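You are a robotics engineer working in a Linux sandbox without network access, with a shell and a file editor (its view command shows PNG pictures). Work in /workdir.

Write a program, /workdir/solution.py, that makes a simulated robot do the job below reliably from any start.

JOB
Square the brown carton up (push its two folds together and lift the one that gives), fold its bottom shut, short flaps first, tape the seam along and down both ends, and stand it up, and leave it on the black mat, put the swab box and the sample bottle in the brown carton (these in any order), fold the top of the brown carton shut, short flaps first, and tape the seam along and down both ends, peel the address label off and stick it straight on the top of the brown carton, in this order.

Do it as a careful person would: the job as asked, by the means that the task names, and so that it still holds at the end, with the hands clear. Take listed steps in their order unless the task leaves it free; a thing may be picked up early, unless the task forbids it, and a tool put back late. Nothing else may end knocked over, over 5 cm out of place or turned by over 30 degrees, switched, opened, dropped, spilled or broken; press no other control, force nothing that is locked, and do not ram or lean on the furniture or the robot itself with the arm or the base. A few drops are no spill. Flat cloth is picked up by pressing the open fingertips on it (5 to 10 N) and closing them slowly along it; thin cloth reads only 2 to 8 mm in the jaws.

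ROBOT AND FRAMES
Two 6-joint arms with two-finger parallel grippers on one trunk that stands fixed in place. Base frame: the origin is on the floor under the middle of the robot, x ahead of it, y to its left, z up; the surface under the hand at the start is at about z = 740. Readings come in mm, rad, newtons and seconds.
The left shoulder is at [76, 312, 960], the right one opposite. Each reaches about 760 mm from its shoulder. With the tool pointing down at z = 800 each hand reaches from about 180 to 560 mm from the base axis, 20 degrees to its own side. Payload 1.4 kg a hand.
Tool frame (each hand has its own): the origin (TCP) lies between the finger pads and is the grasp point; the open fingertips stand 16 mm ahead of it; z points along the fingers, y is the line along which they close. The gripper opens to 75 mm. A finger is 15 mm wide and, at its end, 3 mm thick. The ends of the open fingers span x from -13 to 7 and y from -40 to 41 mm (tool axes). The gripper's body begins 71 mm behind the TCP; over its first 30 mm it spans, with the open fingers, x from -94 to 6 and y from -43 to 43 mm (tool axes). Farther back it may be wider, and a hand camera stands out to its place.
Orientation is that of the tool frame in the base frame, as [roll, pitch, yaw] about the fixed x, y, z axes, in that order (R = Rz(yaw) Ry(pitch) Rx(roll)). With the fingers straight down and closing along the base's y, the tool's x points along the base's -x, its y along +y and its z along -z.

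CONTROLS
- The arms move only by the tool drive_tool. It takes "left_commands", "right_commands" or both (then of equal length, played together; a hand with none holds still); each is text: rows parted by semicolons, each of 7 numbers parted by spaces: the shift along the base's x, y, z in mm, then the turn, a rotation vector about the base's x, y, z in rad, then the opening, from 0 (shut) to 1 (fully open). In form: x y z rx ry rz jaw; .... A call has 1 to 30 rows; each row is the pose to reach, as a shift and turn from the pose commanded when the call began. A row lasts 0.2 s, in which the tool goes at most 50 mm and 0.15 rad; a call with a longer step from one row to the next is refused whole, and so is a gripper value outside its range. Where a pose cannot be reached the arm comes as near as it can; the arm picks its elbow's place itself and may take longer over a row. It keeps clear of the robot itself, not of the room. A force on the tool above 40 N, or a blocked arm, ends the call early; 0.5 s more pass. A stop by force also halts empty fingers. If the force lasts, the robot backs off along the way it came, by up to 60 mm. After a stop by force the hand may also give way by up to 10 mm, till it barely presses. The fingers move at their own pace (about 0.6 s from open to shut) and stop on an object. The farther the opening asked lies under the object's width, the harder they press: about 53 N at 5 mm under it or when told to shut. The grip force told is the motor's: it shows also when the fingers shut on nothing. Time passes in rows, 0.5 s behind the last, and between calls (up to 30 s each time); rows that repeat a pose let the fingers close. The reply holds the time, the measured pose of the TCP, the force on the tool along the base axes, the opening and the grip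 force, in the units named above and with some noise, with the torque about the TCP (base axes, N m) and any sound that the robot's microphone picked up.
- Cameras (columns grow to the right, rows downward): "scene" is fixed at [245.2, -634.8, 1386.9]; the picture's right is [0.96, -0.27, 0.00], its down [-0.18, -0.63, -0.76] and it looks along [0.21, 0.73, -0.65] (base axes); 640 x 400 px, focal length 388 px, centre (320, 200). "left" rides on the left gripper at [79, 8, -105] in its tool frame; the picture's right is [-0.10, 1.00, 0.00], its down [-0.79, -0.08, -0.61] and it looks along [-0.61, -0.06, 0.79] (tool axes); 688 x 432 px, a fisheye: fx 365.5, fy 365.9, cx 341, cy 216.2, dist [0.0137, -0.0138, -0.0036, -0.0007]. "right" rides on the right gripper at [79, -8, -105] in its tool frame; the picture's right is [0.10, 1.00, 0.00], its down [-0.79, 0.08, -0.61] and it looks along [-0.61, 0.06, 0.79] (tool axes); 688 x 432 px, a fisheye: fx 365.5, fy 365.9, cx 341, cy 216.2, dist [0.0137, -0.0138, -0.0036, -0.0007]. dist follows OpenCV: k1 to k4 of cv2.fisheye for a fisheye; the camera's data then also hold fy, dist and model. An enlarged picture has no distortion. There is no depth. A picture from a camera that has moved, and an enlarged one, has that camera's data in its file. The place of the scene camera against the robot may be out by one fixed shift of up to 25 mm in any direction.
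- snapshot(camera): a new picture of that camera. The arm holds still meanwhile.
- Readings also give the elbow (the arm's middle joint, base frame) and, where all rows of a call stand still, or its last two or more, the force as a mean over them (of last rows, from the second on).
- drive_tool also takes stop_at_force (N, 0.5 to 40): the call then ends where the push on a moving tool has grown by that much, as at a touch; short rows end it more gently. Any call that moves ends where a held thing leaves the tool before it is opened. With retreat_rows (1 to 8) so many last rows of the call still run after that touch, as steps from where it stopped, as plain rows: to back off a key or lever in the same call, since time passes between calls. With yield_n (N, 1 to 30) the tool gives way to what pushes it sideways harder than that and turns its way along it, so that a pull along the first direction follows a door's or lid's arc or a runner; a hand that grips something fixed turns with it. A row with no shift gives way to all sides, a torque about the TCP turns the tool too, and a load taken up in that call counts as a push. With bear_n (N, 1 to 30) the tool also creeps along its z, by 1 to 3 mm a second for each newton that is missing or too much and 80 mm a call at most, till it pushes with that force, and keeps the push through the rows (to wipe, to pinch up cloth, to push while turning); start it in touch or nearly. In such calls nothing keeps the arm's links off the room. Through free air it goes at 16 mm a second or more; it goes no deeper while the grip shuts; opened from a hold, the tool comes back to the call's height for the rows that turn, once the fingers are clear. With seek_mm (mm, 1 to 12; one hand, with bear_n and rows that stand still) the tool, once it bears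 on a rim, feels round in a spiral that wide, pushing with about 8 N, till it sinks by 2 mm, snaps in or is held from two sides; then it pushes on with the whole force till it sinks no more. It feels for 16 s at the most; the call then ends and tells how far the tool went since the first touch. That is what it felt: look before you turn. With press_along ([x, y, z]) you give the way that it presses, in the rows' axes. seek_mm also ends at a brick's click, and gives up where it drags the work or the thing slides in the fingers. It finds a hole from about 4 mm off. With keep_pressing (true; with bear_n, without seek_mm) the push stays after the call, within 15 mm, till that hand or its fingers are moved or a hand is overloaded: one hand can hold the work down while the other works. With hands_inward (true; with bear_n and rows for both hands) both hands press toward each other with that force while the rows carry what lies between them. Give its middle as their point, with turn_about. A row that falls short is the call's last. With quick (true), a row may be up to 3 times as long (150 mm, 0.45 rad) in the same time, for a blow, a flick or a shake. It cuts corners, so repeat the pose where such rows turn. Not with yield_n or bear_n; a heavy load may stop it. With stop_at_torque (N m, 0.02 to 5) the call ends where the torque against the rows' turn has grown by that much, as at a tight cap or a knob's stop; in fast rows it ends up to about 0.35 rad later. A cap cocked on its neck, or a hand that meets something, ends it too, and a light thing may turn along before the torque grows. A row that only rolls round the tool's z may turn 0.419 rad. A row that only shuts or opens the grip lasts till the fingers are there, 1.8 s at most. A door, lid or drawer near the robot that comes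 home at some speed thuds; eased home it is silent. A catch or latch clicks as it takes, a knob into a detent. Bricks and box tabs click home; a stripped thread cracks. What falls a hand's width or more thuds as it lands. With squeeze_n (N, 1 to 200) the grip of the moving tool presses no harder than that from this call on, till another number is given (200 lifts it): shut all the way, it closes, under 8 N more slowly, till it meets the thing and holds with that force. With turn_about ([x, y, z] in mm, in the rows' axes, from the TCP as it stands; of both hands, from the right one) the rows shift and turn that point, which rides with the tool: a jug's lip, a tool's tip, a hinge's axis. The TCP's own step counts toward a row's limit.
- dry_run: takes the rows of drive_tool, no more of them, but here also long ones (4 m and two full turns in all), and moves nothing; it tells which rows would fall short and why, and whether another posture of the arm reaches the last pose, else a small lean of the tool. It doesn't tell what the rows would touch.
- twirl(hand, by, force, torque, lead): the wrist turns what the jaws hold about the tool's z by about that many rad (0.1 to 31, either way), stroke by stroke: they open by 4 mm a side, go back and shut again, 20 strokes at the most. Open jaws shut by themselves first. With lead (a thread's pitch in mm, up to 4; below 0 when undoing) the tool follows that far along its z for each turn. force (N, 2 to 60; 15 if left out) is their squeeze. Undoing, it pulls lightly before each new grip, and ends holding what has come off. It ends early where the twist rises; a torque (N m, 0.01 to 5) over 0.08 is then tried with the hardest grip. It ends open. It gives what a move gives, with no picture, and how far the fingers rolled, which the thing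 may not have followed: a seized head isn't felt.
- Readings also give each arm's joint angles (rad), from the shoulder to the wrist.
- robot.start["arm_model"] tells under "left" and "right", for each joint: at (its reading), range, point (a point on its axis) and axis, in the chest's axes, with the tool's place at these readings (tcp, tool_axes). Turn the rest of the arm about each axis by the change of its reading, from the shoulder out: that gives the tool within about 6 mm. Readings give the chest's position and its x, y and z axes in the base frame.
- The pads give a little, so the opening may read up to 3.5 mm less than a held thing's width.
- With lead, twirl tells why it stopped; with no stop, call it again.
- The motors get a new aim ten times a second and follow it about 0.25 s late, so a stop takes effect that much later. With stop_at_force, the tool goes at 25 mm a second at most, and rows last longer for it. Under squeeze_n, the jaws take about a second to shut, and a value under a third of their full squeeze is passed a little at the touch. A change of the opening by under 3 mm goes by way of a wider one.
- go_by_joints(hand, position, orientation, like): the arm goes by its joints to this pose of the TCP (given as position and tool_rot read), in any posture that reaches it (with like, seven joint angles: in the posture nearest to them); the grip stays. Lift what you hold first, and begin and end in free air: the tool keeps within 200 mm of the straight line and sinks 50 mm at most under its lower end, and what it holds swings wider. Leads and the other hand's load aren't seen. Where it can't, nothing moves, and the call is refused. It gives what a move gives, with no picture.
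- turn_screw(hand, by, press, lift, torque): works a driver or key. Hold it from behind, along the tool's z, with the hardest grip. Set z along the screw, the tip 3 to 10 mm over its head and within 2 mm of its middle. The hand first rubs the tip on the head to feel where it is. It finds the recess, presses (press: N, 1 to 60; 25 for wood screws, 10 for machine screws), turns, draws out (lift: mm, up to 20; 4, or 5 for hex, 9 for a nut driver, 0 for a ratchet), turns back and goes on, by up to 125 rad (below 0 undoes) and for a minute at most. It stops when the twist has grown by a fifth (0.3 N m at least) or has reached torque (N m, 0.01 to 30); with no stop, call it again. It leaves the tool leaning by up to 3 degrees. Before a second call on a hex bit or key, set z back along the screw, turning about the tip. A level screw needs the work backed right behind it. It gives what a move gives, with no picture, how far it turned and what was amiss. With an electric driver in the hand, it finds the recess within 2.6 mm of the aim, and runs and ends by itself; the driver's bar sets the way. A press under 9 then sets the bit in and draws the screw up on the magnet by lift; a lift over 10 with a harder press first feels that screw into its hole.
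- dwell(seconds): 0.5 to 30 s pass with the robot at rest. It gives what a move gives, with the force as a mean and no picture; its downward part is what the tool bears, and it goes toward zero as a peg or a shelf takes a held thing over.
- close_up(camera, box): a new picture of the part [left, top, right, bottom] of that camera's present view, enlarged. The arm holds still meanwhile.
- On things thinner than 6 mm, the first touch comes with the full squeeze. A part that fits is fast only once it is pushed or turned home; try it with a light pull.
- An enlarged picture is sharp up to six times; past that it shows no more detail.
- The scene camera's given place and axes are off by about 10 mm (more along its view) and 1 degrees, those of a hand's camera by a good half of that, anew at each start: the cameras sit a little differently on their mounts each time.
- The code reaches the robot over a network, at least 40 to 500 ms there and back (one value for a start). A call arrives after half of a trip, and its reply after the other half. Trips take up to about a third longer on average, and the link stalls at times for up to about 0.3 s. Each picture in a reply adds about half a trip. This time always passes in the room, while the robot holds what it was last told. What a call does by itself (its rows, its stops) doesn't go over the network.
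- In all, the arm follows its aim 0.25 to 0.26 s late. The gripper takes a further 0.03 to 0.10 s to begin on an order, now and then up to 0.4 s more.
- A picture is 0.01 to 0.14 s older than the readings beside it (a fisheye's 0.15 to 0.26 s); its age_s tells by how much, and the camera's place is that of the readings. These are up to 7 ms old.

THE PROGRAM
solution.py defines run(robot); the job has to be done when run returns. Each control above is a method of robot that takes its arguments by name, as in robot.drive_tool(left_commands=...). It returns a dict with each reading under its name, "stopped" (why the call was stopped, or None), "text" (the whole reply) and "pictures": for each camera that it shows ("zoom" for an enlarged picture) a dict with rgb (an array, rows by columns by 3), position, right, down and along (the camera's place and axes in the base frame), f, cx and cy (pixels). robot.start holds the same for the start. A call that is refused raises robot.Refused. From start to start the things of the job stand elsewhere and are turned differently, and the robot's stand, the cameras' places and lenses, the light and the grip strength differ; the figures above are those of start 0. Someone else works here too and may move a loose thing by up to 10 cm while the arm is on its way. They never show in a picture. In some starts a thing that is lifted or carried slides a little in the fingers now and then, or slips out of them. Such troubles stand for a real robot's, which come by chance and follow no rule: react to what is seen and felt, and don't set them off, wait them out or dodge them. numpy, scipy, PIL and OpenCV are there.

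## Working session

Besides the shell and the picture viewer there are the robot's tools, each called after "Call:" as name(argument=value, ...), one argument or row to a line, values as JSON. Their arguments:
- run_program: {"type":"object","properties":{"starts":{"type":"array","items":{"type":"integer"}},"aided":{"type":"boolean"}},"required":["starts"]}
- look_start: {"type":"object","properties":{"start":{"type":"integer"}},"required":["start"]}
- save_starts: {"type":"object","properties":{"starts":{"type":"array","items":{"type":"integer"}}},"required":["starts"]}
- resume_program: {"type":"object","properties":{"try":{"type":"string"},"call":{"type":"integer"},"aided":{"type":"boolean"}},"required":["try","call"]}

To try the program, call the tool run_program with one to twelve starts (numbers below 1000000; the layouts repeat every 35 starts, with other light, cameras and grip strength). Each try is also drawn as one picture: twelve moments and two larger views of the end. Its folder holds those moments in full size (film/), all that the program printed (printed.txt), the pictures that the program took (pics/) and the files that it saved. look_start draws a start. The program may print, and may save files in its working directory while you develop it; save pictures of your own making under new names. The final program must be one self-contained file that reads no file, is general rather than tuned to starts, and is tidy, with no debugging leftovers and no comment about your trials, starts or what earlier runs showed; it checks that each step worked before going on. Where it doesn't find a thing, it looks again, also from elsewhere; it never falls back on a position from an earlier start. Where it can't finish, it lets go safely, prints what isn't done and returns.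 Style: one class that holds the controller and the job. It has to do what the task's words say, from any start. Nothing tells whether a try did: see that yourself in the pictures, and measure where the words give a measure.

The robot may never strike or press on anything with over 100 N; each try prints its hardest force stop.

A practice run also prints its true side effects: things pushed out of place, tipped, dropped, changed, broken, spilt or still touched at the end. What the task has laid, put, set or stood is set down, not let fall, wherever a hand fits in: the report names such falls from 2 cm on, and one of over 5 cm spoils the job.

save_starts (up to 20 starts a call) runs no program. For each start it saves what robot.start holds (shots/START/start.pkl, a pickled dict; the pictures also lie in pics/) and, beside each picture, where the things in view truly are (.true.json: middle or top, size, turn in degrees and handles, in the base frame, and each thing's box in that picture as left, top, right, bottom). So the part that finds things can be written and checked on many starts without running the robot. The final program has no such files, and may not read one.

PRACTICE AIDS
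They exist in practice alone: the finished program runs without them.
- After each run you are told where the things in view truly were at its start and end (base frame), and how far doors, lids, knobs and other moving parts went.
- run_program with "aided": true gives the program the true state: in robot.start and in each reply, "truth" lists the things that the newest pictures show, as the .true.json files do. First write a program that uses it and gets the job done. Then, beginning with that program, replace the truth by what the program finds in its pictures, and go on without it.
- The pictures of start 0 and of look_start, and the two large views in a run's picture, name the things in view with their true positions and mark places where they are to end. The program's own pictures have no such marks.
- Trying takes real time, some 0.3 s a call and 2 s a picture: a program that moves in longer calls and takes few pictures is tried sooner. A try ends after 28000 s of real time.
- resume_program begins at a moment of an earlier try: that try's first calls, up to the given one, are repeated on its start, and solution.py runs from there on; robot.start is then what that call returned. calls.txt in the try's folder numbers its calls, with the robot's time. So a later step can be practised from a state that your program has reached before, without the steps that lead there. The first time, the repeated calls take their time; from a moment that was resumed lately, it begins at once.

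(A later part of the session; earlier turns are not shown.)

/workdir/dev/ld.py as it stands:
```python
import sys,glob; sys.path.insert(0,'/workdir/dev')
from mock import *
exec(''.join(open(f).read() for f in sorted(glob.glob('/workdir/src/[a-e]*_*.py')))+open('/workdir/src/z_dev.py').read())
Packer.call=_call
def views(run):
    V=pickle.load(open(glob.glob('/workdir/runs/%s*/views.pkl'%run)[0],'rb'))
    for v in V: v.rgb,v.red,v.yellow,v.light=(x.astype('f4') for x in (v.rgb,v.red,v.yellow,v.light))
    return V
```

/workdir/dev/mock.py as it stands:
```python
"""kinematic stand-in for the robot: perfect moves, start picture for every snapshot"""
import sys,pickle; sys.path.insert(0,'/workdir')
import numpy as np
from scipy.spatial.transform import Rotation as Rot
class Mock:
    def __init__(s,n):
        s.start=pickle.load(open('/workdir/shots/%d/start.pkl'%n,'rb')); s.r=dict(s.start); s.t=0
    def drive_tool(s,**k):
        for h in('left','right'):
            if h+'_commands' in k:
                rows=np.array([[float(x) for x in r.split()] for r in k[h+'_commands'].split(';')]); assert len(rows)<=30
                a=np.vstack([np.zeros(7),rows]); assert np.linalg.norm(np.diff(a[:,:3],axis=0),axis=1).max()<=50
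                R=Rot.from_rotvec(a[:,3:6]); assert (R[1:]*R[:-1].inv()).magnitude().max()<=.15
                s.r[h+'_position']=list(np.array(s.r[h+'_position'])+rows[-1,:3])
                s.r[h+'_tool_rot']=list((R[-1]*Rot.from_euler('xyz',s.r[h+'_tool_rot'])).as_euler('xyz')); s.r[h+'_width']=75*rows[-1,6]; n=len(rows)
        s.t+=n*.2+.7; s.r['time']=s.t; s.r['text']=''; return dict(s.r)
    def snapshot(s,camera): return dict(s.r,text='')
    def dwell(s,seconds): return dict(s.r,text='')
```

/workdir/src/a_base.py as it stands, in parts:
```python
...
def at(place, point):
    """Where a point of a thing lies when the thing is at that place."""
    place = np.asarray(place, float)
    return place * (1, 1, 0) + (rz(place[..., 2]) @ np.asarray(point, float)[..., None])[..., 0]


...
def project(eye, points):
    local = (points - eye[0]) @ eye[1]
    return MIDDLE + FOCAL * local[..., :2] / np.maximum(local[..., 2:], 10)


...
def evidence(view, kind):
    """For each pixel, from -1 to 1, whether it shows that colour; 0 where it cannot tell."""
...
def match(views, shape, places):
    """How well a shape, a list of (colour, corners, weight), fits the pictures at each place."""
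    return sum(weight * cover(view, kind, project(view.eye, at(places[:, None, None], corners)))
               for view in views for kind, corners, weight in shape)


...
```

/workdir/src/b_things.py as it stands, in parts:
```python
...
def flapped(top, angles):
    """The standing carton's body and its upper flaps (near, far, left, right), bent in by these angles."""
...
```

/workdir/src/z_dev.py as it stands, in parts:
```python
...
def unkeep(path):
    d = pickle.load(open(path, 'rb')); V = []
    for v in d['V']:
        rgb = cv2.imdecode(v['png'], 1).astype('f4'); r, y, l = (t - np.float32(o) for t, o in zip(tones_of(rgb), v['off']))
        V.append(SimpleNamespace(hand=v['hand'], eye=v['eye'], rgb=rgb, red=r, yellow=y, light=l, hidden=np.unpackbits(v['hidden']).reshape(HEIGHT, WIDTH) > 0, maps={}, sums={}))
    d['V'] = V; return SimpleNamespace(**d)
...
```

Call:
resume_program(
  try="072_start3",
  call=240,
  aided=true,
)

```text
start 3: the program ran to its end; ended at 671 s after 76 calls; force stops 1, the hardest at 43 N; side effects: lab carton back top is still touched; picture: runs/074_start3/film.png
truly, at the start (base frame, mm): brown carton middle [380.0, 70.0, 744.0], turned -90.0 degrees; black mat top [385.0, 0.0, 742.0], turned -90.0 degrees; swab box middle [307.0, 259.0, 760.0], turned 50.0 degrees; brown carton inside top [335.0, 70.0, 815.0], turned -90.0 degrees; sample bottle middle [425.0, 329.0, 777.0], turned 29.0 degrees; address label middle [540.0, 275.0, 815.0], turned -90.0 degrees; brown carton back bottom flap middle [294.0, -70.0, 753.0], turned to 0.0 degrees (shut 90.0, open 0.0); brown carton front bottom flap middle [294.0, 70.0, 744.0], turned to 0.0 degrees (shut 90.0, open 0.0); brown carton right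 bottom flap middle [298.0, -100.0, 746.0], turned to -0.0 degrees (shut 90.0, open 0.0); brown carton left bottom flap middle [298.0, 100.0, 750.0], turned to 0.0 degrees (shut 90.0, open 0.0); brown carton back wall middle [380.0, -70.0, 753.0], turned to 178.0 degrees (shut 90.0, open 0.0); brown carton right wall middle [380.0, -100.0, 746.0], turned to 2.0 degrees (shut 90.0, open 0.0); brown carton left wall middle [380.0, 100.0, 750.0], turned to 2.0 degrees (shut 90.0, open 0.0); brown carton back top flap middle [466.0, -70.0, 753.0], turned to 0.0 degrees (shut 90.0, open 0.0); brown carton left top flap middle [462.0, 100.0, 750.0], turned to 0.0 degrees (shut 90.0, open 0.0); brown carton right top flap middle [462.0, -100.0, 746.0], turned to -0.0 degrees (shut 90.0, open 0.0)
truly, at the end (base frame, mm): brown carton middle [435.0, -46.0, 795.0], turned -99.0 degrees; swab box middle [387.0, -31.0, 769.0], turned -100.0 degrees; sample bottle middle [318.0, -29.0, 782.0], turned 22.0 degrees; address label middle [540.0, 275.0, 815.0], turned -90.0 degrees; brown carton right wall middle [347.0, -138.0, 795.0], turned to 87.2 degrees (shut 90.0, open 0.0); brown carton right top flap middle [351.0, -102.0, 841.0], turned to 89.8 degrees (shut 90.0, open 0.0); red tape gun middle [296.0, -230.0, 771.0], turned -71.0 degrees; brown carton back top flap middle [305.0, -31.0, 878.0], turned to 21.0 degrees (shut 90.0, open 0.0); brown carton back wall middle [292.0, -29.0, 794.0], turned to 92.8 degrees (shut 90.0, open 0.0); brown carton front top flap middle [407.0, -41.0, 867.0], turned to 52.4 degrees (shut 90.0, open 0.0); brown carton left top flap middle [375.0, 28.0, 842.0], turned to 88.7 degrees (shut 90.0, open 0.0); brown carton left bottom flap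 middle [376.0, 28.0, 748.0], turned to 89.7 degrees (shut 90.0, open 0.0); brown carton left wall middle [379.0, 63.0, 795.0], turned to 87.2 degrees (shut 90.0, open 0.0); green tea towel middle [358.0, -476.0, 757.0]; label feeder middle [566.0, 275.0, 777.0], turned -90.0 degrees
truly, parts that move: brown carton back bottom flap turns from 90 (shut) to 0 (open) degrees: 0 at the start, 0 to 90 on the way, 90 at the end; brown carton front bottom flap turns from 90 (shut) to 0 (open) degrees: 0 at the start, 0 to 90.2 on the way, 90 at the end; brown carton right bottom flap turns from 90 (shut) to 0 (open) degrees: -0 at the start, -0 to 89.9 on the way, 89.7 at the end; brown carton left bottom flap turns from 90 (shut) to 0 (open) degrees: 0 at the start, 0 to 89.9 on the way, 89.7 at the end; brown carton back wall turns from 90 (shut) to 0 (open) degrees: 178 at the start, 92.8 to 178 on the way, 92.8 at the end; brown carton right wall turns from 90 (shut) to 0 (open) degrees: 2 at the start, 2 to 87.2 on the way, 87.2 at the end; brown carton left wall turns from 90 (shut) to 0 (open) degrees: 2 at the start, 2 to 87.2 on the way, 87.2 at the end; brown carton back top flap turns from 90 (shut) to 0 (open) degrees: 0 at the start, -5.8 to 21 on the way, 21 at the end
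```

```bash
cd /workdir; N=150 ./logs | grep -v " fold " 
```

```text
== 074_start3
244 see tall (451 -41 7) (80) (1.0 0.9) C=[519 -30 794] y-85 LW=87 
244 plan (459 -75 8) (25 10) 32
248 carry 5 l(442 69 818) F(0 6 2) r(469 -136 816) F(2 -7 -1) C=[518 -24 794] y-85 LW=87 
249 carry 8 l(452 28 817) F(-3 9 3) r(479 -177 816) F(1 -6 0) C=[529 -65 794] y-85 LW=87 
250 carry 9 l(452 28 816) F(-2 8 3) r(479 -177 816) F(-2 -6 2) C=[529 -65 794] y-85 LW=87 
251 carry None l(446 57 858) F(-1 0 -2) r(483 -205 857) F(1 -1 -1) C=[529 -65 794] y-85 LW=87 
255 see tall (459 -74 5) (64) (0.9 0.9) C=[529 -65 794] y-85 LW=87 
255 plan 8 (40)
269 off l(421 -10 928) F(-6 5 -3) r(433 -153 927) F(0 1 0) C=[527 -56 794] y-85 LT=82 LW=87 RT=92
273 flaps (456 -68 6) (80 0.0 90 90) C=[527 -57 794] y-85 LT=82 LW=87 RT=92
273 plan left (25 40 35 -0.6) 28
273 plan right (25 22 41 -32) 16
277 held (30 -42 48) l(385 -5 803) F(1 -2 12) r(551 -33 947) F(-1 0 0) C=[498 -40 822] y-81 t102 LT=135 LW=87 RT=92
288 off l(373 1.3 932) F(2 -2 -1) r(470 -48 931) F(-4 0 -1) C=[446 -45 794] y-98 FT=11 LT=87 LW=87 RT=90
292 flaps (376 -37 -8) (0.0 14 80 56) C=[446 -45 794] y-98 FT=11 LT=87 LW=87 RT=90
292 plan right (55 14 39 9) 16
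297 brace (0.3 1.8 -2.9) l(333 37 840) F(-4 0 3) r(480 2.7 945) F(1 1 1) C=[447 -45 794] y-98 FT=11 LT=91 LW=87 RT=90
312 flaps (375 -38 -8) (72 55 79 89) C=[446 -45 794] y-98 FT=52 LT=88 LW=87 RT=90
315 locate gun (299 -237 -69) (-3 -2.5 1.1) 0.8 1.0 C=[446 -45 795] y-98 BT=6 FT=52 LT=88 LW=87 RT=90
   [316] stopped in row 3 (right hand): the force on the tool passed its limit at 43 N (the readings are from after the stop); the commanded pose is now the measured one (10 -22 118 74 -0.1 0.2) (37 -0.3 130 49 -0.8 -70)
  File "solution.py", line 1879, in _dmove
    if not FINE: return _move(self, speed, hold, **ways)
                        ~~~~~^^^^^^^^^^^^^^^^^^^^^^^^^^^
  File "solution.py", line 585, in move
    return self.drive(orders, {hand: jaw[1:] for hand, jaw in jaws.items()}, hold)
           ~~~~~~~~~~^^^^^^^^^^^^^^^^^^^^^^^^^^^^^^^^^^^^^^^^^^^^^^^^^^^^^^^^^^^^^
  File "solution.py", line 555, in drive
    raise RuntimeError("a move was cut short: %s" % (reply["stopped"] or "out of reach"))
RuntimeError: a move was cut short: stopped in row 3 (right hand): the force on the tool passed its limit at 43 N (the readings are from after the stop); the commanded pose is now the measured one
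calls 316 cpu 8 time 670.7
```

```bash
cd /workdir; cat > dev/q4.py <<'E'
from ld import *
ims=[]
for f in sorted(glob.glob('/workdir/runs/074_start3/k*flaps.pkl')):
    d=unkeep(f); row=[]
    tr=np.array([d.T['brown carton %s top flap'%k][0]['now'] for k in ('back','front','left','right')]).clip(0,90)
    for v in d.V:
        e=evidence(v,'brown'); im=v.rgb[...,::-1].astype('u1').copy(); m=np.dstack([128+127*e]*3).astype('u1')
        for c in flapped(848,tr): cv2.polylines(m,[cv2.convexHull(project(v.eye,at(d.place,c)).round().astype('i4'))],True,(0,255,0),1)
        row+=[im[20:420,250:750],m[20:420,250:750]]
    ims.append(np.hstack(row))
    sc=lambda a:[match([v],[('brown',flapped(848,np.array(a,float)[None]),1)],d.place[None])[0] for v in d.V]
    print(tr,np.round(sc(tr)),np.round(sc([80,tr[1],90,90])))
cv2.imwrite('/workdir/view/a.png',cv2.resize(np.vstack(ims),None,fx=.75,fy=.75))
E
cd dev; python3 q4.py
```

```text
[ 0.3  0.  82.1 90. ] [32595. 33770.] [32421. 33548.]
[ 0.  11.1 87.5 90. ] [58470. 25905.] [58445. 21661.]
[ 0.  52.4 88.7 90. ] [25019. 36893.] [24275. 36626.]
```

View /workdir/view/a.png

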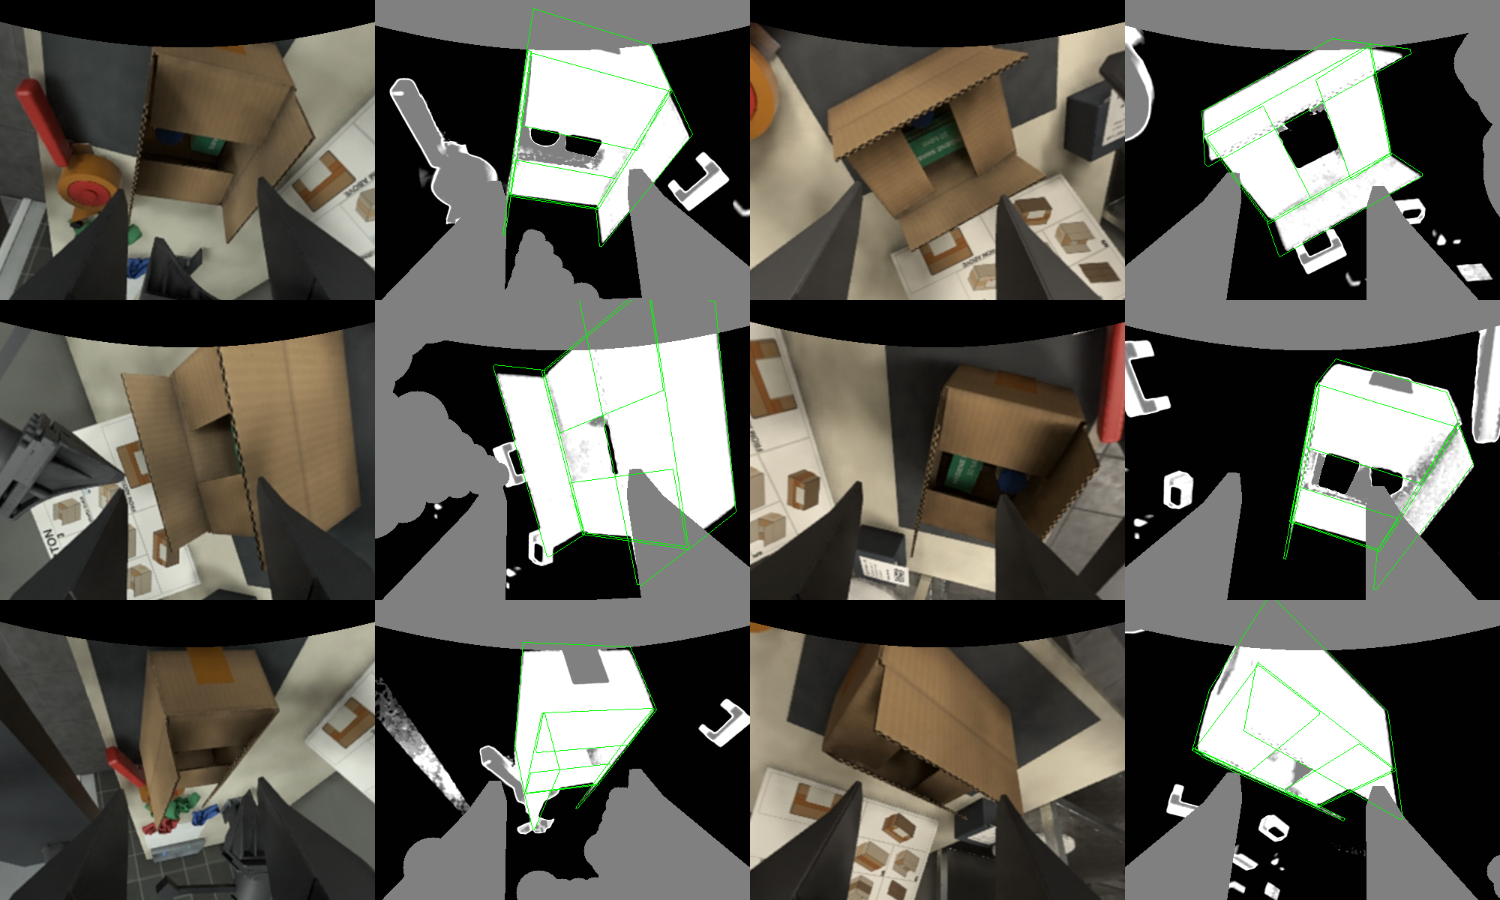

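```bash
cd /workdir && wc -l src/*.py && cat src/a_base.py src/b_things.py
```

```text
   371 src/a_base.py
    88 src/b_things.py
   465 src/c_core.py
    86 src/d0_survey.py
   162 src/d1_square.py
   124 src/d2_pick.py
   130 src/d3_carry.py
   142 src/d4_fold.py
    89 src/d5_tape.py
   110 src/d6_load.py
    27 src/d9_work.py
     3 src/e_run.py
    22 src/hook.py
    87 src/z_dev.py
  1906 total
"""Squares, tapes, fills and labels a carton with two arms, guided by the hand cameras.

Lengths are in mm, angles in degrees and forces in N.  The arms' readings are off by some
degrees, so every picture also serves to calibrate them against the edges of the mat.  A place
is (x, y, yaw) on the table.  The carton is worked on with its seam along the base's y.
"""
from types import SimpleNamespace

import cv2
import numpy as np
from scipy.sparse.csgraph import dijkstra
from scipy.spatial.distance import cdist
from scipy.spatial.transform import Rotation

# ----------------------------------------------------------------------------- geometry

X, Y, Z = np.eye(3)
ZERO = np.zeros(3)
DOWN = np.diag([-1.0, 1.0, -1.0])


def vec(*parts):
    return np.stack(np.broadcast_arrays(*parts), -1).astype(float)


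def norm(v):
    return np.linalg.norm(v, axis=-1)


def unit(v):
    return v / (norm(v)[..., None] + 1e-12)


def sin(angle):
    return np.sin(np.radians(angle))


def cos(angle):
    return np.cos(np.radians(angle))


def atan(y, x):
    return np.degrees(np.arctan2(y, x))


def wrap(angle, period=360):
    return (angle + period / 2) % period - period / 2


def about(axis, angle):
    R = np.zeros(np.shape(angle) + (3, 3))
    i, j = (axis + 1) % 3, (axis + 2) % 3
    R[..., axis, axis] = 1
    R[..., i, i] = R[..., j, j] = cos(angle)
    R[..., j, i], R[..., i, j] = sin(angle), -sin(angle)
    return R


def rx(angle):
    return about(0, angle)


def ry(angle):
    return about(1, angle)


def rz(angle):
    return about(2, angle)


def spin(vector):
    return Rotation.from_rotvec(np.radians(vector)).as_matrix()


def spin_of(R):
    return np.degrees(Rotation.from_matrix(R).as_rotvec())


def back(R):
    return np.swapaxes(R, -1, -2)


def grid(*axes):
    return np.stack(np.meshgrid(*axes, indexing="ij"), -1).reshape(-1, len(axes)).astype(float)


def at(place, point):
    """Where a point of a thing lies when the thing is at that place."""
    place = np.asarray(place, float)
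    return place * (1, 1, 0) + (rz(place[..., 2]) @ np.asarray(point, float)[..., None])[..., 0]


def block(length, width, low, high, x=0.0, y=0.0):
    """Corners of a box: the lower ring, then the upper ring."""
    ring = [(x + a * length / 2, y + b * width / 2) for a, b in ((-1, -1), (1, -1), (1, 1), (-1, 1))]
    return np.array([(*corner, z) for z in (low, high) for corner in ring])


def drum(radius, low, high, x=0.0, y=0.0):
    ring = np.arange(0, 360, 30)
    return np.vstack([vec(x + 1.02 * radius * cos(ring), y + 1.02 * radius * sin(ring), z) for z in (low, high)])


def solid(place, corners):
    """The box round these corners, as an obstacle: centre, half sizes, axes."""
    low, high = corners.min(0), corners.max(0)
    return at(place, (low + high) / 2), (high - low) / 2, rz(place[2])


def box_gap(centres, radii, solids):
    """The least gap between a set of balls (last axis) and the solids."""
    gap = np.full(centres.shape[:-2], np.inf)
    for middle, half, axes in solids:
        out = np.abs((centres - middle) @ axes) - half
        distance = norm(np.maximum(out, 0)) + np.minimum(out.max(-1), 0)
        gap = np.minimum(gap, (distance - radii).min(-1))
    return gap


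def climb(score, centre, spread, rng, first=1200, rounds=11):
    """Maximises a score of many guesses at once, by a narrowing random search."""
    spread = np.asarray(spread, float)
    guesses = np.vstack([centre, centre + spread * rng.uniform(-1, 1, (first, len(spread)))])
    for step in 0.2 * 0.62 ** np.arange(rounds):
        best = guesses[np.argsort(-score(guesses))[:10]]
        moved = np.repeat(best, 10, axis=0) + step * spread * rng.normal(size=(100, len(spread)))
        guesses = np.vstack([best, moved])
    scores = score(guesses)
    return guesses[scores.argmax()], scores.max()


def slopes(function, x):
    value = function(x)
    return value, np.stack([(function(x + step) - value) / 0.01 for step in 0.01 * np.eye(len(x))], 1)


# ----------------------------------------------------------------------------- the arms

SIDES = {"left": 1, "right": -1}
OTHER = {"left": "right", "right": "left"}
LOWEST = np.array([-140.0, -88, 2, -88, -88, -118])
HIGHEST = np.array([140.0, 118, 175, 88, 88, 118])
STIFFNESS = np.array([300, 350, 350, 14, 13, 8]) * 1000 * np.pi / 180  # N mm a degree
SWEEP = np.array([7, 7, 6, 4, 3, 2])  # about how far a degree of each joint moves the hand
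UPPER_ARM, FOREARM, FOREARM_BEND, WRIST = 264.0, 252.2, 13.76, 74.0
FLANGE = vec(44, 0, 166.5)  # from the wrist's centre to the TCP
TIP = vec(1.5, 0, 16)  # the middle of the shut fingertips
CORNER = vec(7, 0, 16)  # their corner at the camera's side
APEXES = vec(6, (-39, 39), 14.5)  # the open fingertips' outermost corners, as the camera sees them
NO_FIX = np.zeros(18)  # a fix holds joint offsets, the foot's shift and turn, the camera's shift and turn
FIX_SPREAD = np.repeat([2.5, 3, 0.8, 6, 0.8], [6, 3, 3, 3, 3])
PLAY = np.repeat([1.0, 0.25], 3)  # what a fix cannot tell of a camera's pose


def forward(side, fix, q):
    """The tool's pose (p, R), the joints' origins and their axes."""
    a, b, c, d, e, f = np.moveaxis(q + fix[:6], -1, 0)
    swing = spin(fix[9:12]) @ rz(a)
    wrist = swing @ ry(b + c + d - 180)
    R = wrist @ rx(e) @ DOWN @ rz(f)
    foot = vec(60, 300 * side, 960) + fix[6:9] + 0 * swing[..., 0]
    shoulder = foot + 20 * swing[..., 0]
    elbow = shoulder + UPPER_ARM * (swing @ ry(b))[..., 2]
    knuckle = elbow + FOREARM * (swing @ ry(b + c - FOREARM_BEND))[..., 2]
    centre = knuckle - WRIST * wrist[..., 2]
    axes = [swing[..., 2]] + [swing[..., 1]] * 3 + [wrist[..., 0], R[..., 2]]
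    origins = [foot, shoulder, elbow, knuckle, centre, centre]
    return SimpleNamespace(p=centre + R @ FLANGE, R=R, origins=np.stack(origins, -2), axes=np.stack(axes, -2))


def inverse(side, fix, p, R):
    """The joint readings for a tool pose, and how many degrees they keep from their limits."""
    foot = spin(fix[9:12])
    centre = (p - R @ FLANGE - vec(60, 300 * side, 960) - fix[6:9]) @ foot
    a = atan(centre[..., 1], centre[..., 0])
    local = back(foot @ rz(a)) @ R
    e = np.degrees(np.arcsin(np.clip(local[..., 1, 2], -1, 1)))
    pitch = wrap(atan(-local[..., 0, 2], -local[..., 2, 2]) + 60) - 60
    roll = back(ry(pitch) @ rx(e) @ DOWN) @ local
    out = np.hypot(centre[..., 0], centre[..., 1]) - 20 + WRIST * sin(pitch)
    up = centre[..., 2] + WRIST * cos(pitch)
    fold = (out ** 2 + up ** 2 - UPPER_ARM ** 2 - FOREARM ** 2) / (2 * UPPER_ARM * FOREARM)
    bend = np.degrees(np.arccos(np.clip(fold, -1, 1)))
    b = atan(out, up) - atan(FOREARM * sin(bend), UPPER_ARM + FOREARM * cos(bend))
    c = bend + FOREARM_BEND
    q = vec(a, b, c, pitch + 180 - b - c, e, atan(roll[..., 1, 0], roll[..., 0, 0])) - fix[:6]
    slack = np.minimum(q - LOWEST, HIGHEST - q).min(-1)
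    return q, np.minimum(slack, 150 * (0.985 - fold))


def hand_balls(jaw):
    """Balls (x, y, z, radius) that fill the gripper and its camera, in the tool's frame."""
    fingers = ((13, -2, 5, 2.5), (0, -13, 4, 4), (-18, -27, 3, 5.5), (-36, -40, 0, 8), (-52, -70, -2, 11))
    balls = [(x, side * (37.5 * jaw + radius), z, radius)
             for side in (1, -1) for z, low, high, radius in fingers
             for x in np.linspace(low, high, 2 + (high - low > 25))]
    balls += [(x, y, -76, 17) for x in (-79, -54, -29, -4) for y in (-27, 0, 27)]
    balls += [(-40, 0, z, 30) for z in (-110, -145)] + [(-78, 0, -100, 16)]
    balls += [(x, 0, -125, 9) for x in (10, 35, 60)] + [(93, 0, -122, 18)]
    return np.array(balls, float)


def arm_balls(pose, held):
    """Centres and radii of balls that fill an arm in these poses, from the hand to the foot."""
    foot, shoulder, elbow, knuckle, centre = np.moveaxis(pose.origins[..., :5, :], -2, 0)
    links = ((centre, centre - 20 * pose.axes[..., 5, :], 34, 2), (knuckle, centre + 50 * pose.axes[..., 4, :], 34, 2),
             (elbow, knuckle, 40, 6), (shoulder, elbow, 42, 5), (foot - 50 * Z, shoulder, 50, 2))
    centres = [pose.p[..., None, :] + held[:, :3] @ back(pose.R)]
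    centres += [np.linspace(start, end, count, axis=-2) for start, end, _, count in links]
    radii = [held[:, 3]] + [np.full(count, radius) for _, _, radius, count in links]
    return np.concatenate(centres, -2), np.concatenate(radii)


def aim(p, R, jaw=None, force=ZERO, point=TIP):
    """A pose to go to: a point of the tool at p, where it presses with that force."""
    return SimpleNamespace(p=np.asarray(p, float), R=R, jaw=jaw, force=np.asarray(force, float), point=point)


def on(place, p, R, jaw=None, force=ZERO, point=TIP):
    """An aim given in the frame of a thing at that place."""
    return aim(at(place, p), rz(place[..., 2]) @ R, jaw, at(place * Z, force), point)


def shifted(target, by, jaw=None):
    return aim(target.p + by, target.R, target.jaw if jaw is None else jaw, ZERO, target.point)


def pressing(target, force):
    return aim(target.p, target.R, target.jaw, force, target.point)


def over(target, side, height, jaw=None):
    """The aim drawn back along the fingers; far from the shoulder, the hand also leans back toward it."""
    out = (target.p - vec(60, 300 * side, 0)) * (1, 1, 0)
    R = spin(np.cross(unit(out), Z) * height * np.clip((norm(out)[..., None] - 330) / 1000, 0, 0.2)) @ target.R
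    return aim(target.p - height * R[..., 2], R, target.jaw if jaw is None else jaw, ZERO, target.point)


def both(way):
    """The aims of both hands, from a function of the side."""
    return {hand: way(side) for hand, side in SIDES.items()}


def leaning(side, pitch, lean):
    """Fingers down, the hand pitched toward the robot and leaning to its own side."""
    return ry(-pitch) @ rx(-side * lean) @ DOWN


# ----------------------------------------------------------------------------- pictures

FOCAL, WIDTH, HEIGHT = 340.0, 1000, 620  # the pinhole camera that the fisheyes are redrawn as
MIDDLE = vec(WIDTH / 2, HEIGHT / 2)


def project(eye, points):
    local = (points - eye[0]) @ eye[1]
    return MIDDLE + FOCAL * local[..., :2] / np.maximum(local[..., 2:], 10)


def rays(pixels):
    return unit(np.concatenate([(pixels - MIDDLE) / FOCAL, np.ones_like(pixels[..., :1])], -1))


def nudged(eye, change):
    return eye[0] + change[:3], spin(change[3:]) @ eye[1]


def sample(image, pixels):
    pixels = pixels.astype(np.float32)
    return cv2.remap(image, pixels[..., 0], pixels[..., 1], cv2.INTER_LINEAR, borderMode=cv2.BORDER_REPLICATE)


def ramp(value, middle, width):
    return np.clip((value - middle) / width, -1, 1)


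def evidence(view, kind):
    """For each pixel, from -1 to 1, whether it shows that colour; 0 where it cannot tell."""
    if kind not in view.maps:
        red, yellow, light = view.red, view.yellow, view.light
        brown = np.minimum(ramp(red + yellow, 0.24, 0.1), ramp(red, 0.05, 0.06))
        gaudy = ramp(red + yellow, 0.8, 0.15)
        found = {
            "brown": lambda: np.minimum(brown, (1 - gaudy) / 2),
            "gaudy": lambda: np.minimum(gaudy, ramp(red, 0.2, 0.1)),
            "green": lambda: np.minimum(ramp(-red, 0.3, 0.12), ramp(yellow, -0.12, 0.1)),
            "blue": lambda: np.minimum(ramp(-yellow, 0.42, 0.12), ramp(light, -1.5, 0.2)),
            "dark": lambda: np.minimum(ramp(-light, 0.42, 0.2), ramp(-light - 8 * (red + yellow), 1.25, 0.45))
            * (1 - brown) / 2,
            "white": lambda: np.minimum(ramp(light, -0.55, 0.25), ramp(-yellow, 0.035, 0.03)),
        }[kind]()
        view.maps[kind] = np.where(view.hidden, 0, found).astype(np.float32)
    return view.maps[kind]


def cover(view, kind, outlines):
    """The evidence for a colour summed over silhouettes, each that of some prisms, given their corners' pixels."""
    if kind not in view.sums:
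        view.sums[kind] = cv2.integral(evidence(view, kind), sdepth=cv2.CV_32F)
    outlines = outlines.astype(np.float32) + 0.5
    count = outlines.shape[2] // 2
    ring, following = np.arange(count), (np.arange(count) + 1) % count
    starts = outlines[:, None, :, np.r_[ring, ring + count, ring]]
    spans = outlines[:, None, :, np.r_[following, following + count, ring + count]] - starts
    rows = outlines[..., 1]
    cuts = np.linspace(rows.min((1, 2)), rows.max((1, 2)), 33, axis=1, dtype=np.float32)[..., None]
    upper, lower = cuts[:, :-1], cuts[:, 1:]
    along = ((upper + lower)[..., None] / 2 - starts[..., 1]) / (spans[..., 1] + 1e-4)
    columns, crossed = starts[..., 0] + along * spans[..., 0], np.abs(along - 0.5) <= 0.5
    left = np.sort(np.where(crossed, columns, WIDTH).min(3).clip(-1, WIDTH), 2)
    right = np.sort(np.where(crossed.any(3), np.where(crossed, columns, -1).max(3), WIDTH).clip(-1, WIDTH), 2)
    left[..., 1:] = np.maximum(left[..., 1:], right[..., :-1])
    corners = ((right, lower, 1), (left, lower, -1), (right, upper, -1), (left, upper, 1))
    return sum(sign * sample(view.sums[kind], vec(x, y.clip(-1, HEIGHT)).reshape(len(x), -1, 2))
               for x, y, sign in corners).sum(1)


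def match(views, shape, places):
    """How well a shape, a list of (colour, corners, weight), fits the pictures at each place."""
    return sum(weight * cover(view, kind, project(view.eye, at(places[:, None, None], corners)))
               for view in views for kind, corners, weight in shape)


def fill(views, shape, place):
    """The share of a shape's silhouettes that shows its colours, and the share that is in sight."""
    right = seen = whole = 0
    for view in views:
        for kind, corners, _ in shape:
            hull = cv2.convexHull(project(view.eye, at(place, corners)).clip(-3000, 3000).astype(np.int32))
            values = evidence(view, kind)[cv2.fillConvexPoly(np.zeros((HEIGHT, WIDTH), np.uint8), hull, 1) > 0]
            right, seen, whole = right + (values > 0).sum(), seen + (values != 0).sum(), whole + cv2.contourArea(hull)
    return right / (seen + 1), seen / (whole + 1)


def rim(length, width, z):
    """Points along the edges of a rectangle, and the edges' outward normals."""
    corners = block(length, width, z, z)[:4]
    spans = np.roll(corners, -1, 0) - corners
    steps = np.linspace(0.03, 0.97, 36)[:, None, None]
    return (corners + steps * spans).reshape(-1, 3), np.tile(unit(np.cross(spans, Z)), (36, 1))


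def find_edges(view, eye, points, normals, kind, reach):
    """Seeks a colour's edge near these points; gives which were found, and their planes through the camera."""
    pixels = project(eye, points)
    along = unit(project(eye, points + np.cross(Z, normals)) - pixels)
    across = along[:, ::-1] * (1, -1)
    across *= np.sign(((project(eye, points + normals) - pixels) * across).sum(1))[:, None]
    offsets = np.arange(-reach - 5, reach + 6)
    line = (pixels[:, None] + offsets[:, None] * across[:, None]).clip(-1, WIDTH)
    colour = sample(evidence(view, kind), line)
    windows = np.lib.stride_tricks.sliding_window_view(colour, 11, axis=1)
    step = np.minimum(windows[..., :3].mean(2), -windows[..., -3:].mean(2))
    sharp = windows[..., :5].mean(2) - windows[..., 6:].mean(2)
    best = np.argmax((step + sharp) * (1 - 0.3 * np.abs(offsets[5:-5]) / reach), 1)
    found = step[np.arange(len(best)), best] > 0.45
    pixels = pixels + across * (best - reach)[:, None]
    profile = sample(view.rgb, (pixels[:, None] + np.arange(-4, 4.1, 0.5)[:, None] * across[:, None]).clip(-1, WIDTH))
    outside = profile[:, -3:].mean(1, keepdims=True)
    contrast = profile[:, :3].mean(1, keepdims=True) - outside
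    inside = ((profile - outside) * contrast).sum(2) / ((contrast ** 2).sum(2) + 1e-6)
    pixels = pixels + across * (inside.clip(0, 1).sum(1) / 2 - 4.25)[:, None]
    return found, unit(np.cross(rays(pixels), rays(pixels + along)))


def misfit(eye, points, planes):
    """By about how many pixels the points miss their planes."""
    local = ((points - eye[0])[..., None, :] @ eye[1])[..., 0, :]
    return FOCAL * (unit(local) * planes).sum(-1)


# ----------------------------------------------------------------------------- the things

TABLE, MAT_TOP = 740.0, 742.0
MAT_SIZE, FLAT_SIZE = (290, 390), (241, 342)
RIMS = {"mat": (*rim(*MAT_SIZE, MAT_TOP), "dark", 1.2), "flat": (*rim(*FLAT_SIZE, 751), "brown", 3.5)}
PLATFORM = solid(ZERO, block(336, 880, 800, 868))
FURNITURE = {  # round the mat
    "rack": block(600, 600, 0, 2000, 355, 680),
    "leaflet": block(300, 500, TABLE, 1010, 370, 0),
    "wall": block(300, 3000, 0, 2000, 520, 0),
    "towel": block(190, 400, TABLE, 798, -25, -615),
    "clutter": block(300, 300, TABLE, 800, 220, -650),
}
END, SIDE, BOARD, FLAP = 103.5, 73.5, 3.5, 70.0  # the carton's half length, half width, board and flaps


def flapped(top, angles):
    """The standing carton's body and its upper flaps (near, far, left, right), bent in by these angles."""
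    parts = [block(2 * SIDE, 2 * END, MAT_TOP, top - 1) + 0 * angles[..., :1, None]]
    for k, (out, far, half) in enumerate(((-X, 71.5, END), (X, 71.5, END), (Y, 101.5, 70), (-Y, 101.5, 70))):
        plate = block(BOARD, 2 * half, 0, FLAP) @ back(rz(atan(out[1], out[0])) @ ry(-angles[..., k]))
        parts.append(plate + far * out + (top - 2 - 1.5 * (k > 1)) * Z)
    return np.stack(parts, -3)


SHAPES = {
    "mat": [("dark", block(MAT_SIZE[0] + more, MAT_SIZE[1] + more, MAT_TOP, MAT_TOP), weight)
            for more, weight in ((0, 2.1), (20, -1), (-20, -1))],
    "flat": [("brown", block(*FLAT_SIZE, 745, 751), 1)],
    "standing tube": [("brown", block(2 * SIDE, 2 * END, MAT_TOP, 983), 1)],
    "tall": [("brown", block(2 * SIDE, 2 * END, MAT_TOP, 916), 1)],
    "lying": [("brown", block(174, 2 * END, MAT_TOP, 889), 1)],
    "box": [("green", block(105, 45, TABLE, 780), 1)],
    "bottle": [("blue", drum(19, 798, 814), 1)],
    "gun": [("gaudy", block(120, 22, 755, 783, -93, -17), 1), ("gaudy", drum(55, 745, 795, 37, 7.5), 1)],
    "label": [("white", block(114, 76, 815, 815), 1), ("dark", block(118, 120, TABLE, 814, 26), 1),
              ("dark", block(114, 76, 815, 815), -2)],
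}
HAUNTS = {  # the hand that handles a thing, and the middle and spread of its places round the mat
    "gun": ("right", (50, -320, 0), (170, 130, 180)),
    "box": ("left", (0, 240, 0), (230, 160, 90)),
    "bottle": ("left", (20, 210, 0), (250, 190, 0)),
    "label": ("left", (130, 270, 0), (130, 110, 50)),
}
BULK = {
    "label": [block(118, 120, TABLE, 816, 26), block(114, 76, 811, 816)],
    "bottle": [drum(23, TABLE, 814)],
    "gun": [block(130, 24, TABLE, 785, -88, -17), block(112, 112, TABLE, 798, 37, 7.5),
            block(65, 48, TABLE, 798, 122, -40)],
}
BALLS = {  # balls that fill the things that are carried
    "gun": np.array([(x, -17, 769, 17) for x in range(-140, -30, 20)] + [(105, -30, 769, 22)]
                    + [(37 + 30 * cos(a), 7.5 + 30 * sin(a), 769, 30) for a in range(0, 360, 45)]
                    + [(141, -50, z, 12.5) for z in (754, 769, 784)] + [(125, -30, z, 7) for z in (749, 769, 789)]),
    "box": grid((-32, 0, 32), [0], [760], [29]),
    "bottle": grid([0], [0], (764, 792), [28]),
    "label": grid((-25, 5, 37), (-18, 18), [812], [22]),
}
GRIPS = {  # the fingers' opening before the grip, their squeeze, and the width that they then read
    "gun": (0.7, 200, 20), "box": (0.82, 25, 44), "bottle": (0.82, 25, 37),
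}
SQUARING_HANDS = (0, 0, 30, 28), (-40, 0, 16, 16), (40, 25, 35, 30)  # liked, least and most
HANDLES = {"box": vec(12, 0, 775), "bottle": 812 * Z}  # the box is held off centre, to lie clear of the right flap
BY_THE_BUTT = vec(-75, -17, 766), DOWN  # the two grips on the gun's handle
BY_THE_NECK = vec(-52, -17, 766), rz(180) @ DOWN
GUN_WEIGHT, GUN_BALANCE = 4.3, vec(10, -5, 769)
ROLLER, ROLLER_RADIUS = (vec(141, -50, 769) - BY_THE_NECK[0]) @ BY_THE_NECK[1], 12.5  # in the tool's frame


def lying_tube(angle):
    """Corners of the carton opened by that angle, about the middle of the long wall that it lies on."""
    lean, rise = 140 * cos(angle), 140 * sin(angle) + 2 * BOARD
    ring = ((-END, 0 * rise), (END, 0 * rise), (END - lean, rise), (-END - lean, rise))
    return np.stack([vec(x, y, MAT_TOP + z) for x in (-120.5, 120.5) for y, z in ring], -2)


def standing_tube(angle):
    """Corners of the same when it stands on its top flaps, about its middle."""
    return np.stack([vec(x * sin(angle), y - x * cos(angle), z)
                     for x, y, z in block(2 * SIDE, 2 * END, MAT_TOP, 983)], -2)


def pinch(place, side, point, pitch, off=0, force=0):
    """A shut hand on an end wall of the carton, which it touches with one corner only, so that the carton can pivot."""
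    R = leaning(side, pitch, 38) @ rz(-20 * side)
    return on(place, point + side * (END + off) * Y, R, 0, -side * force * Y, CORNER)
```

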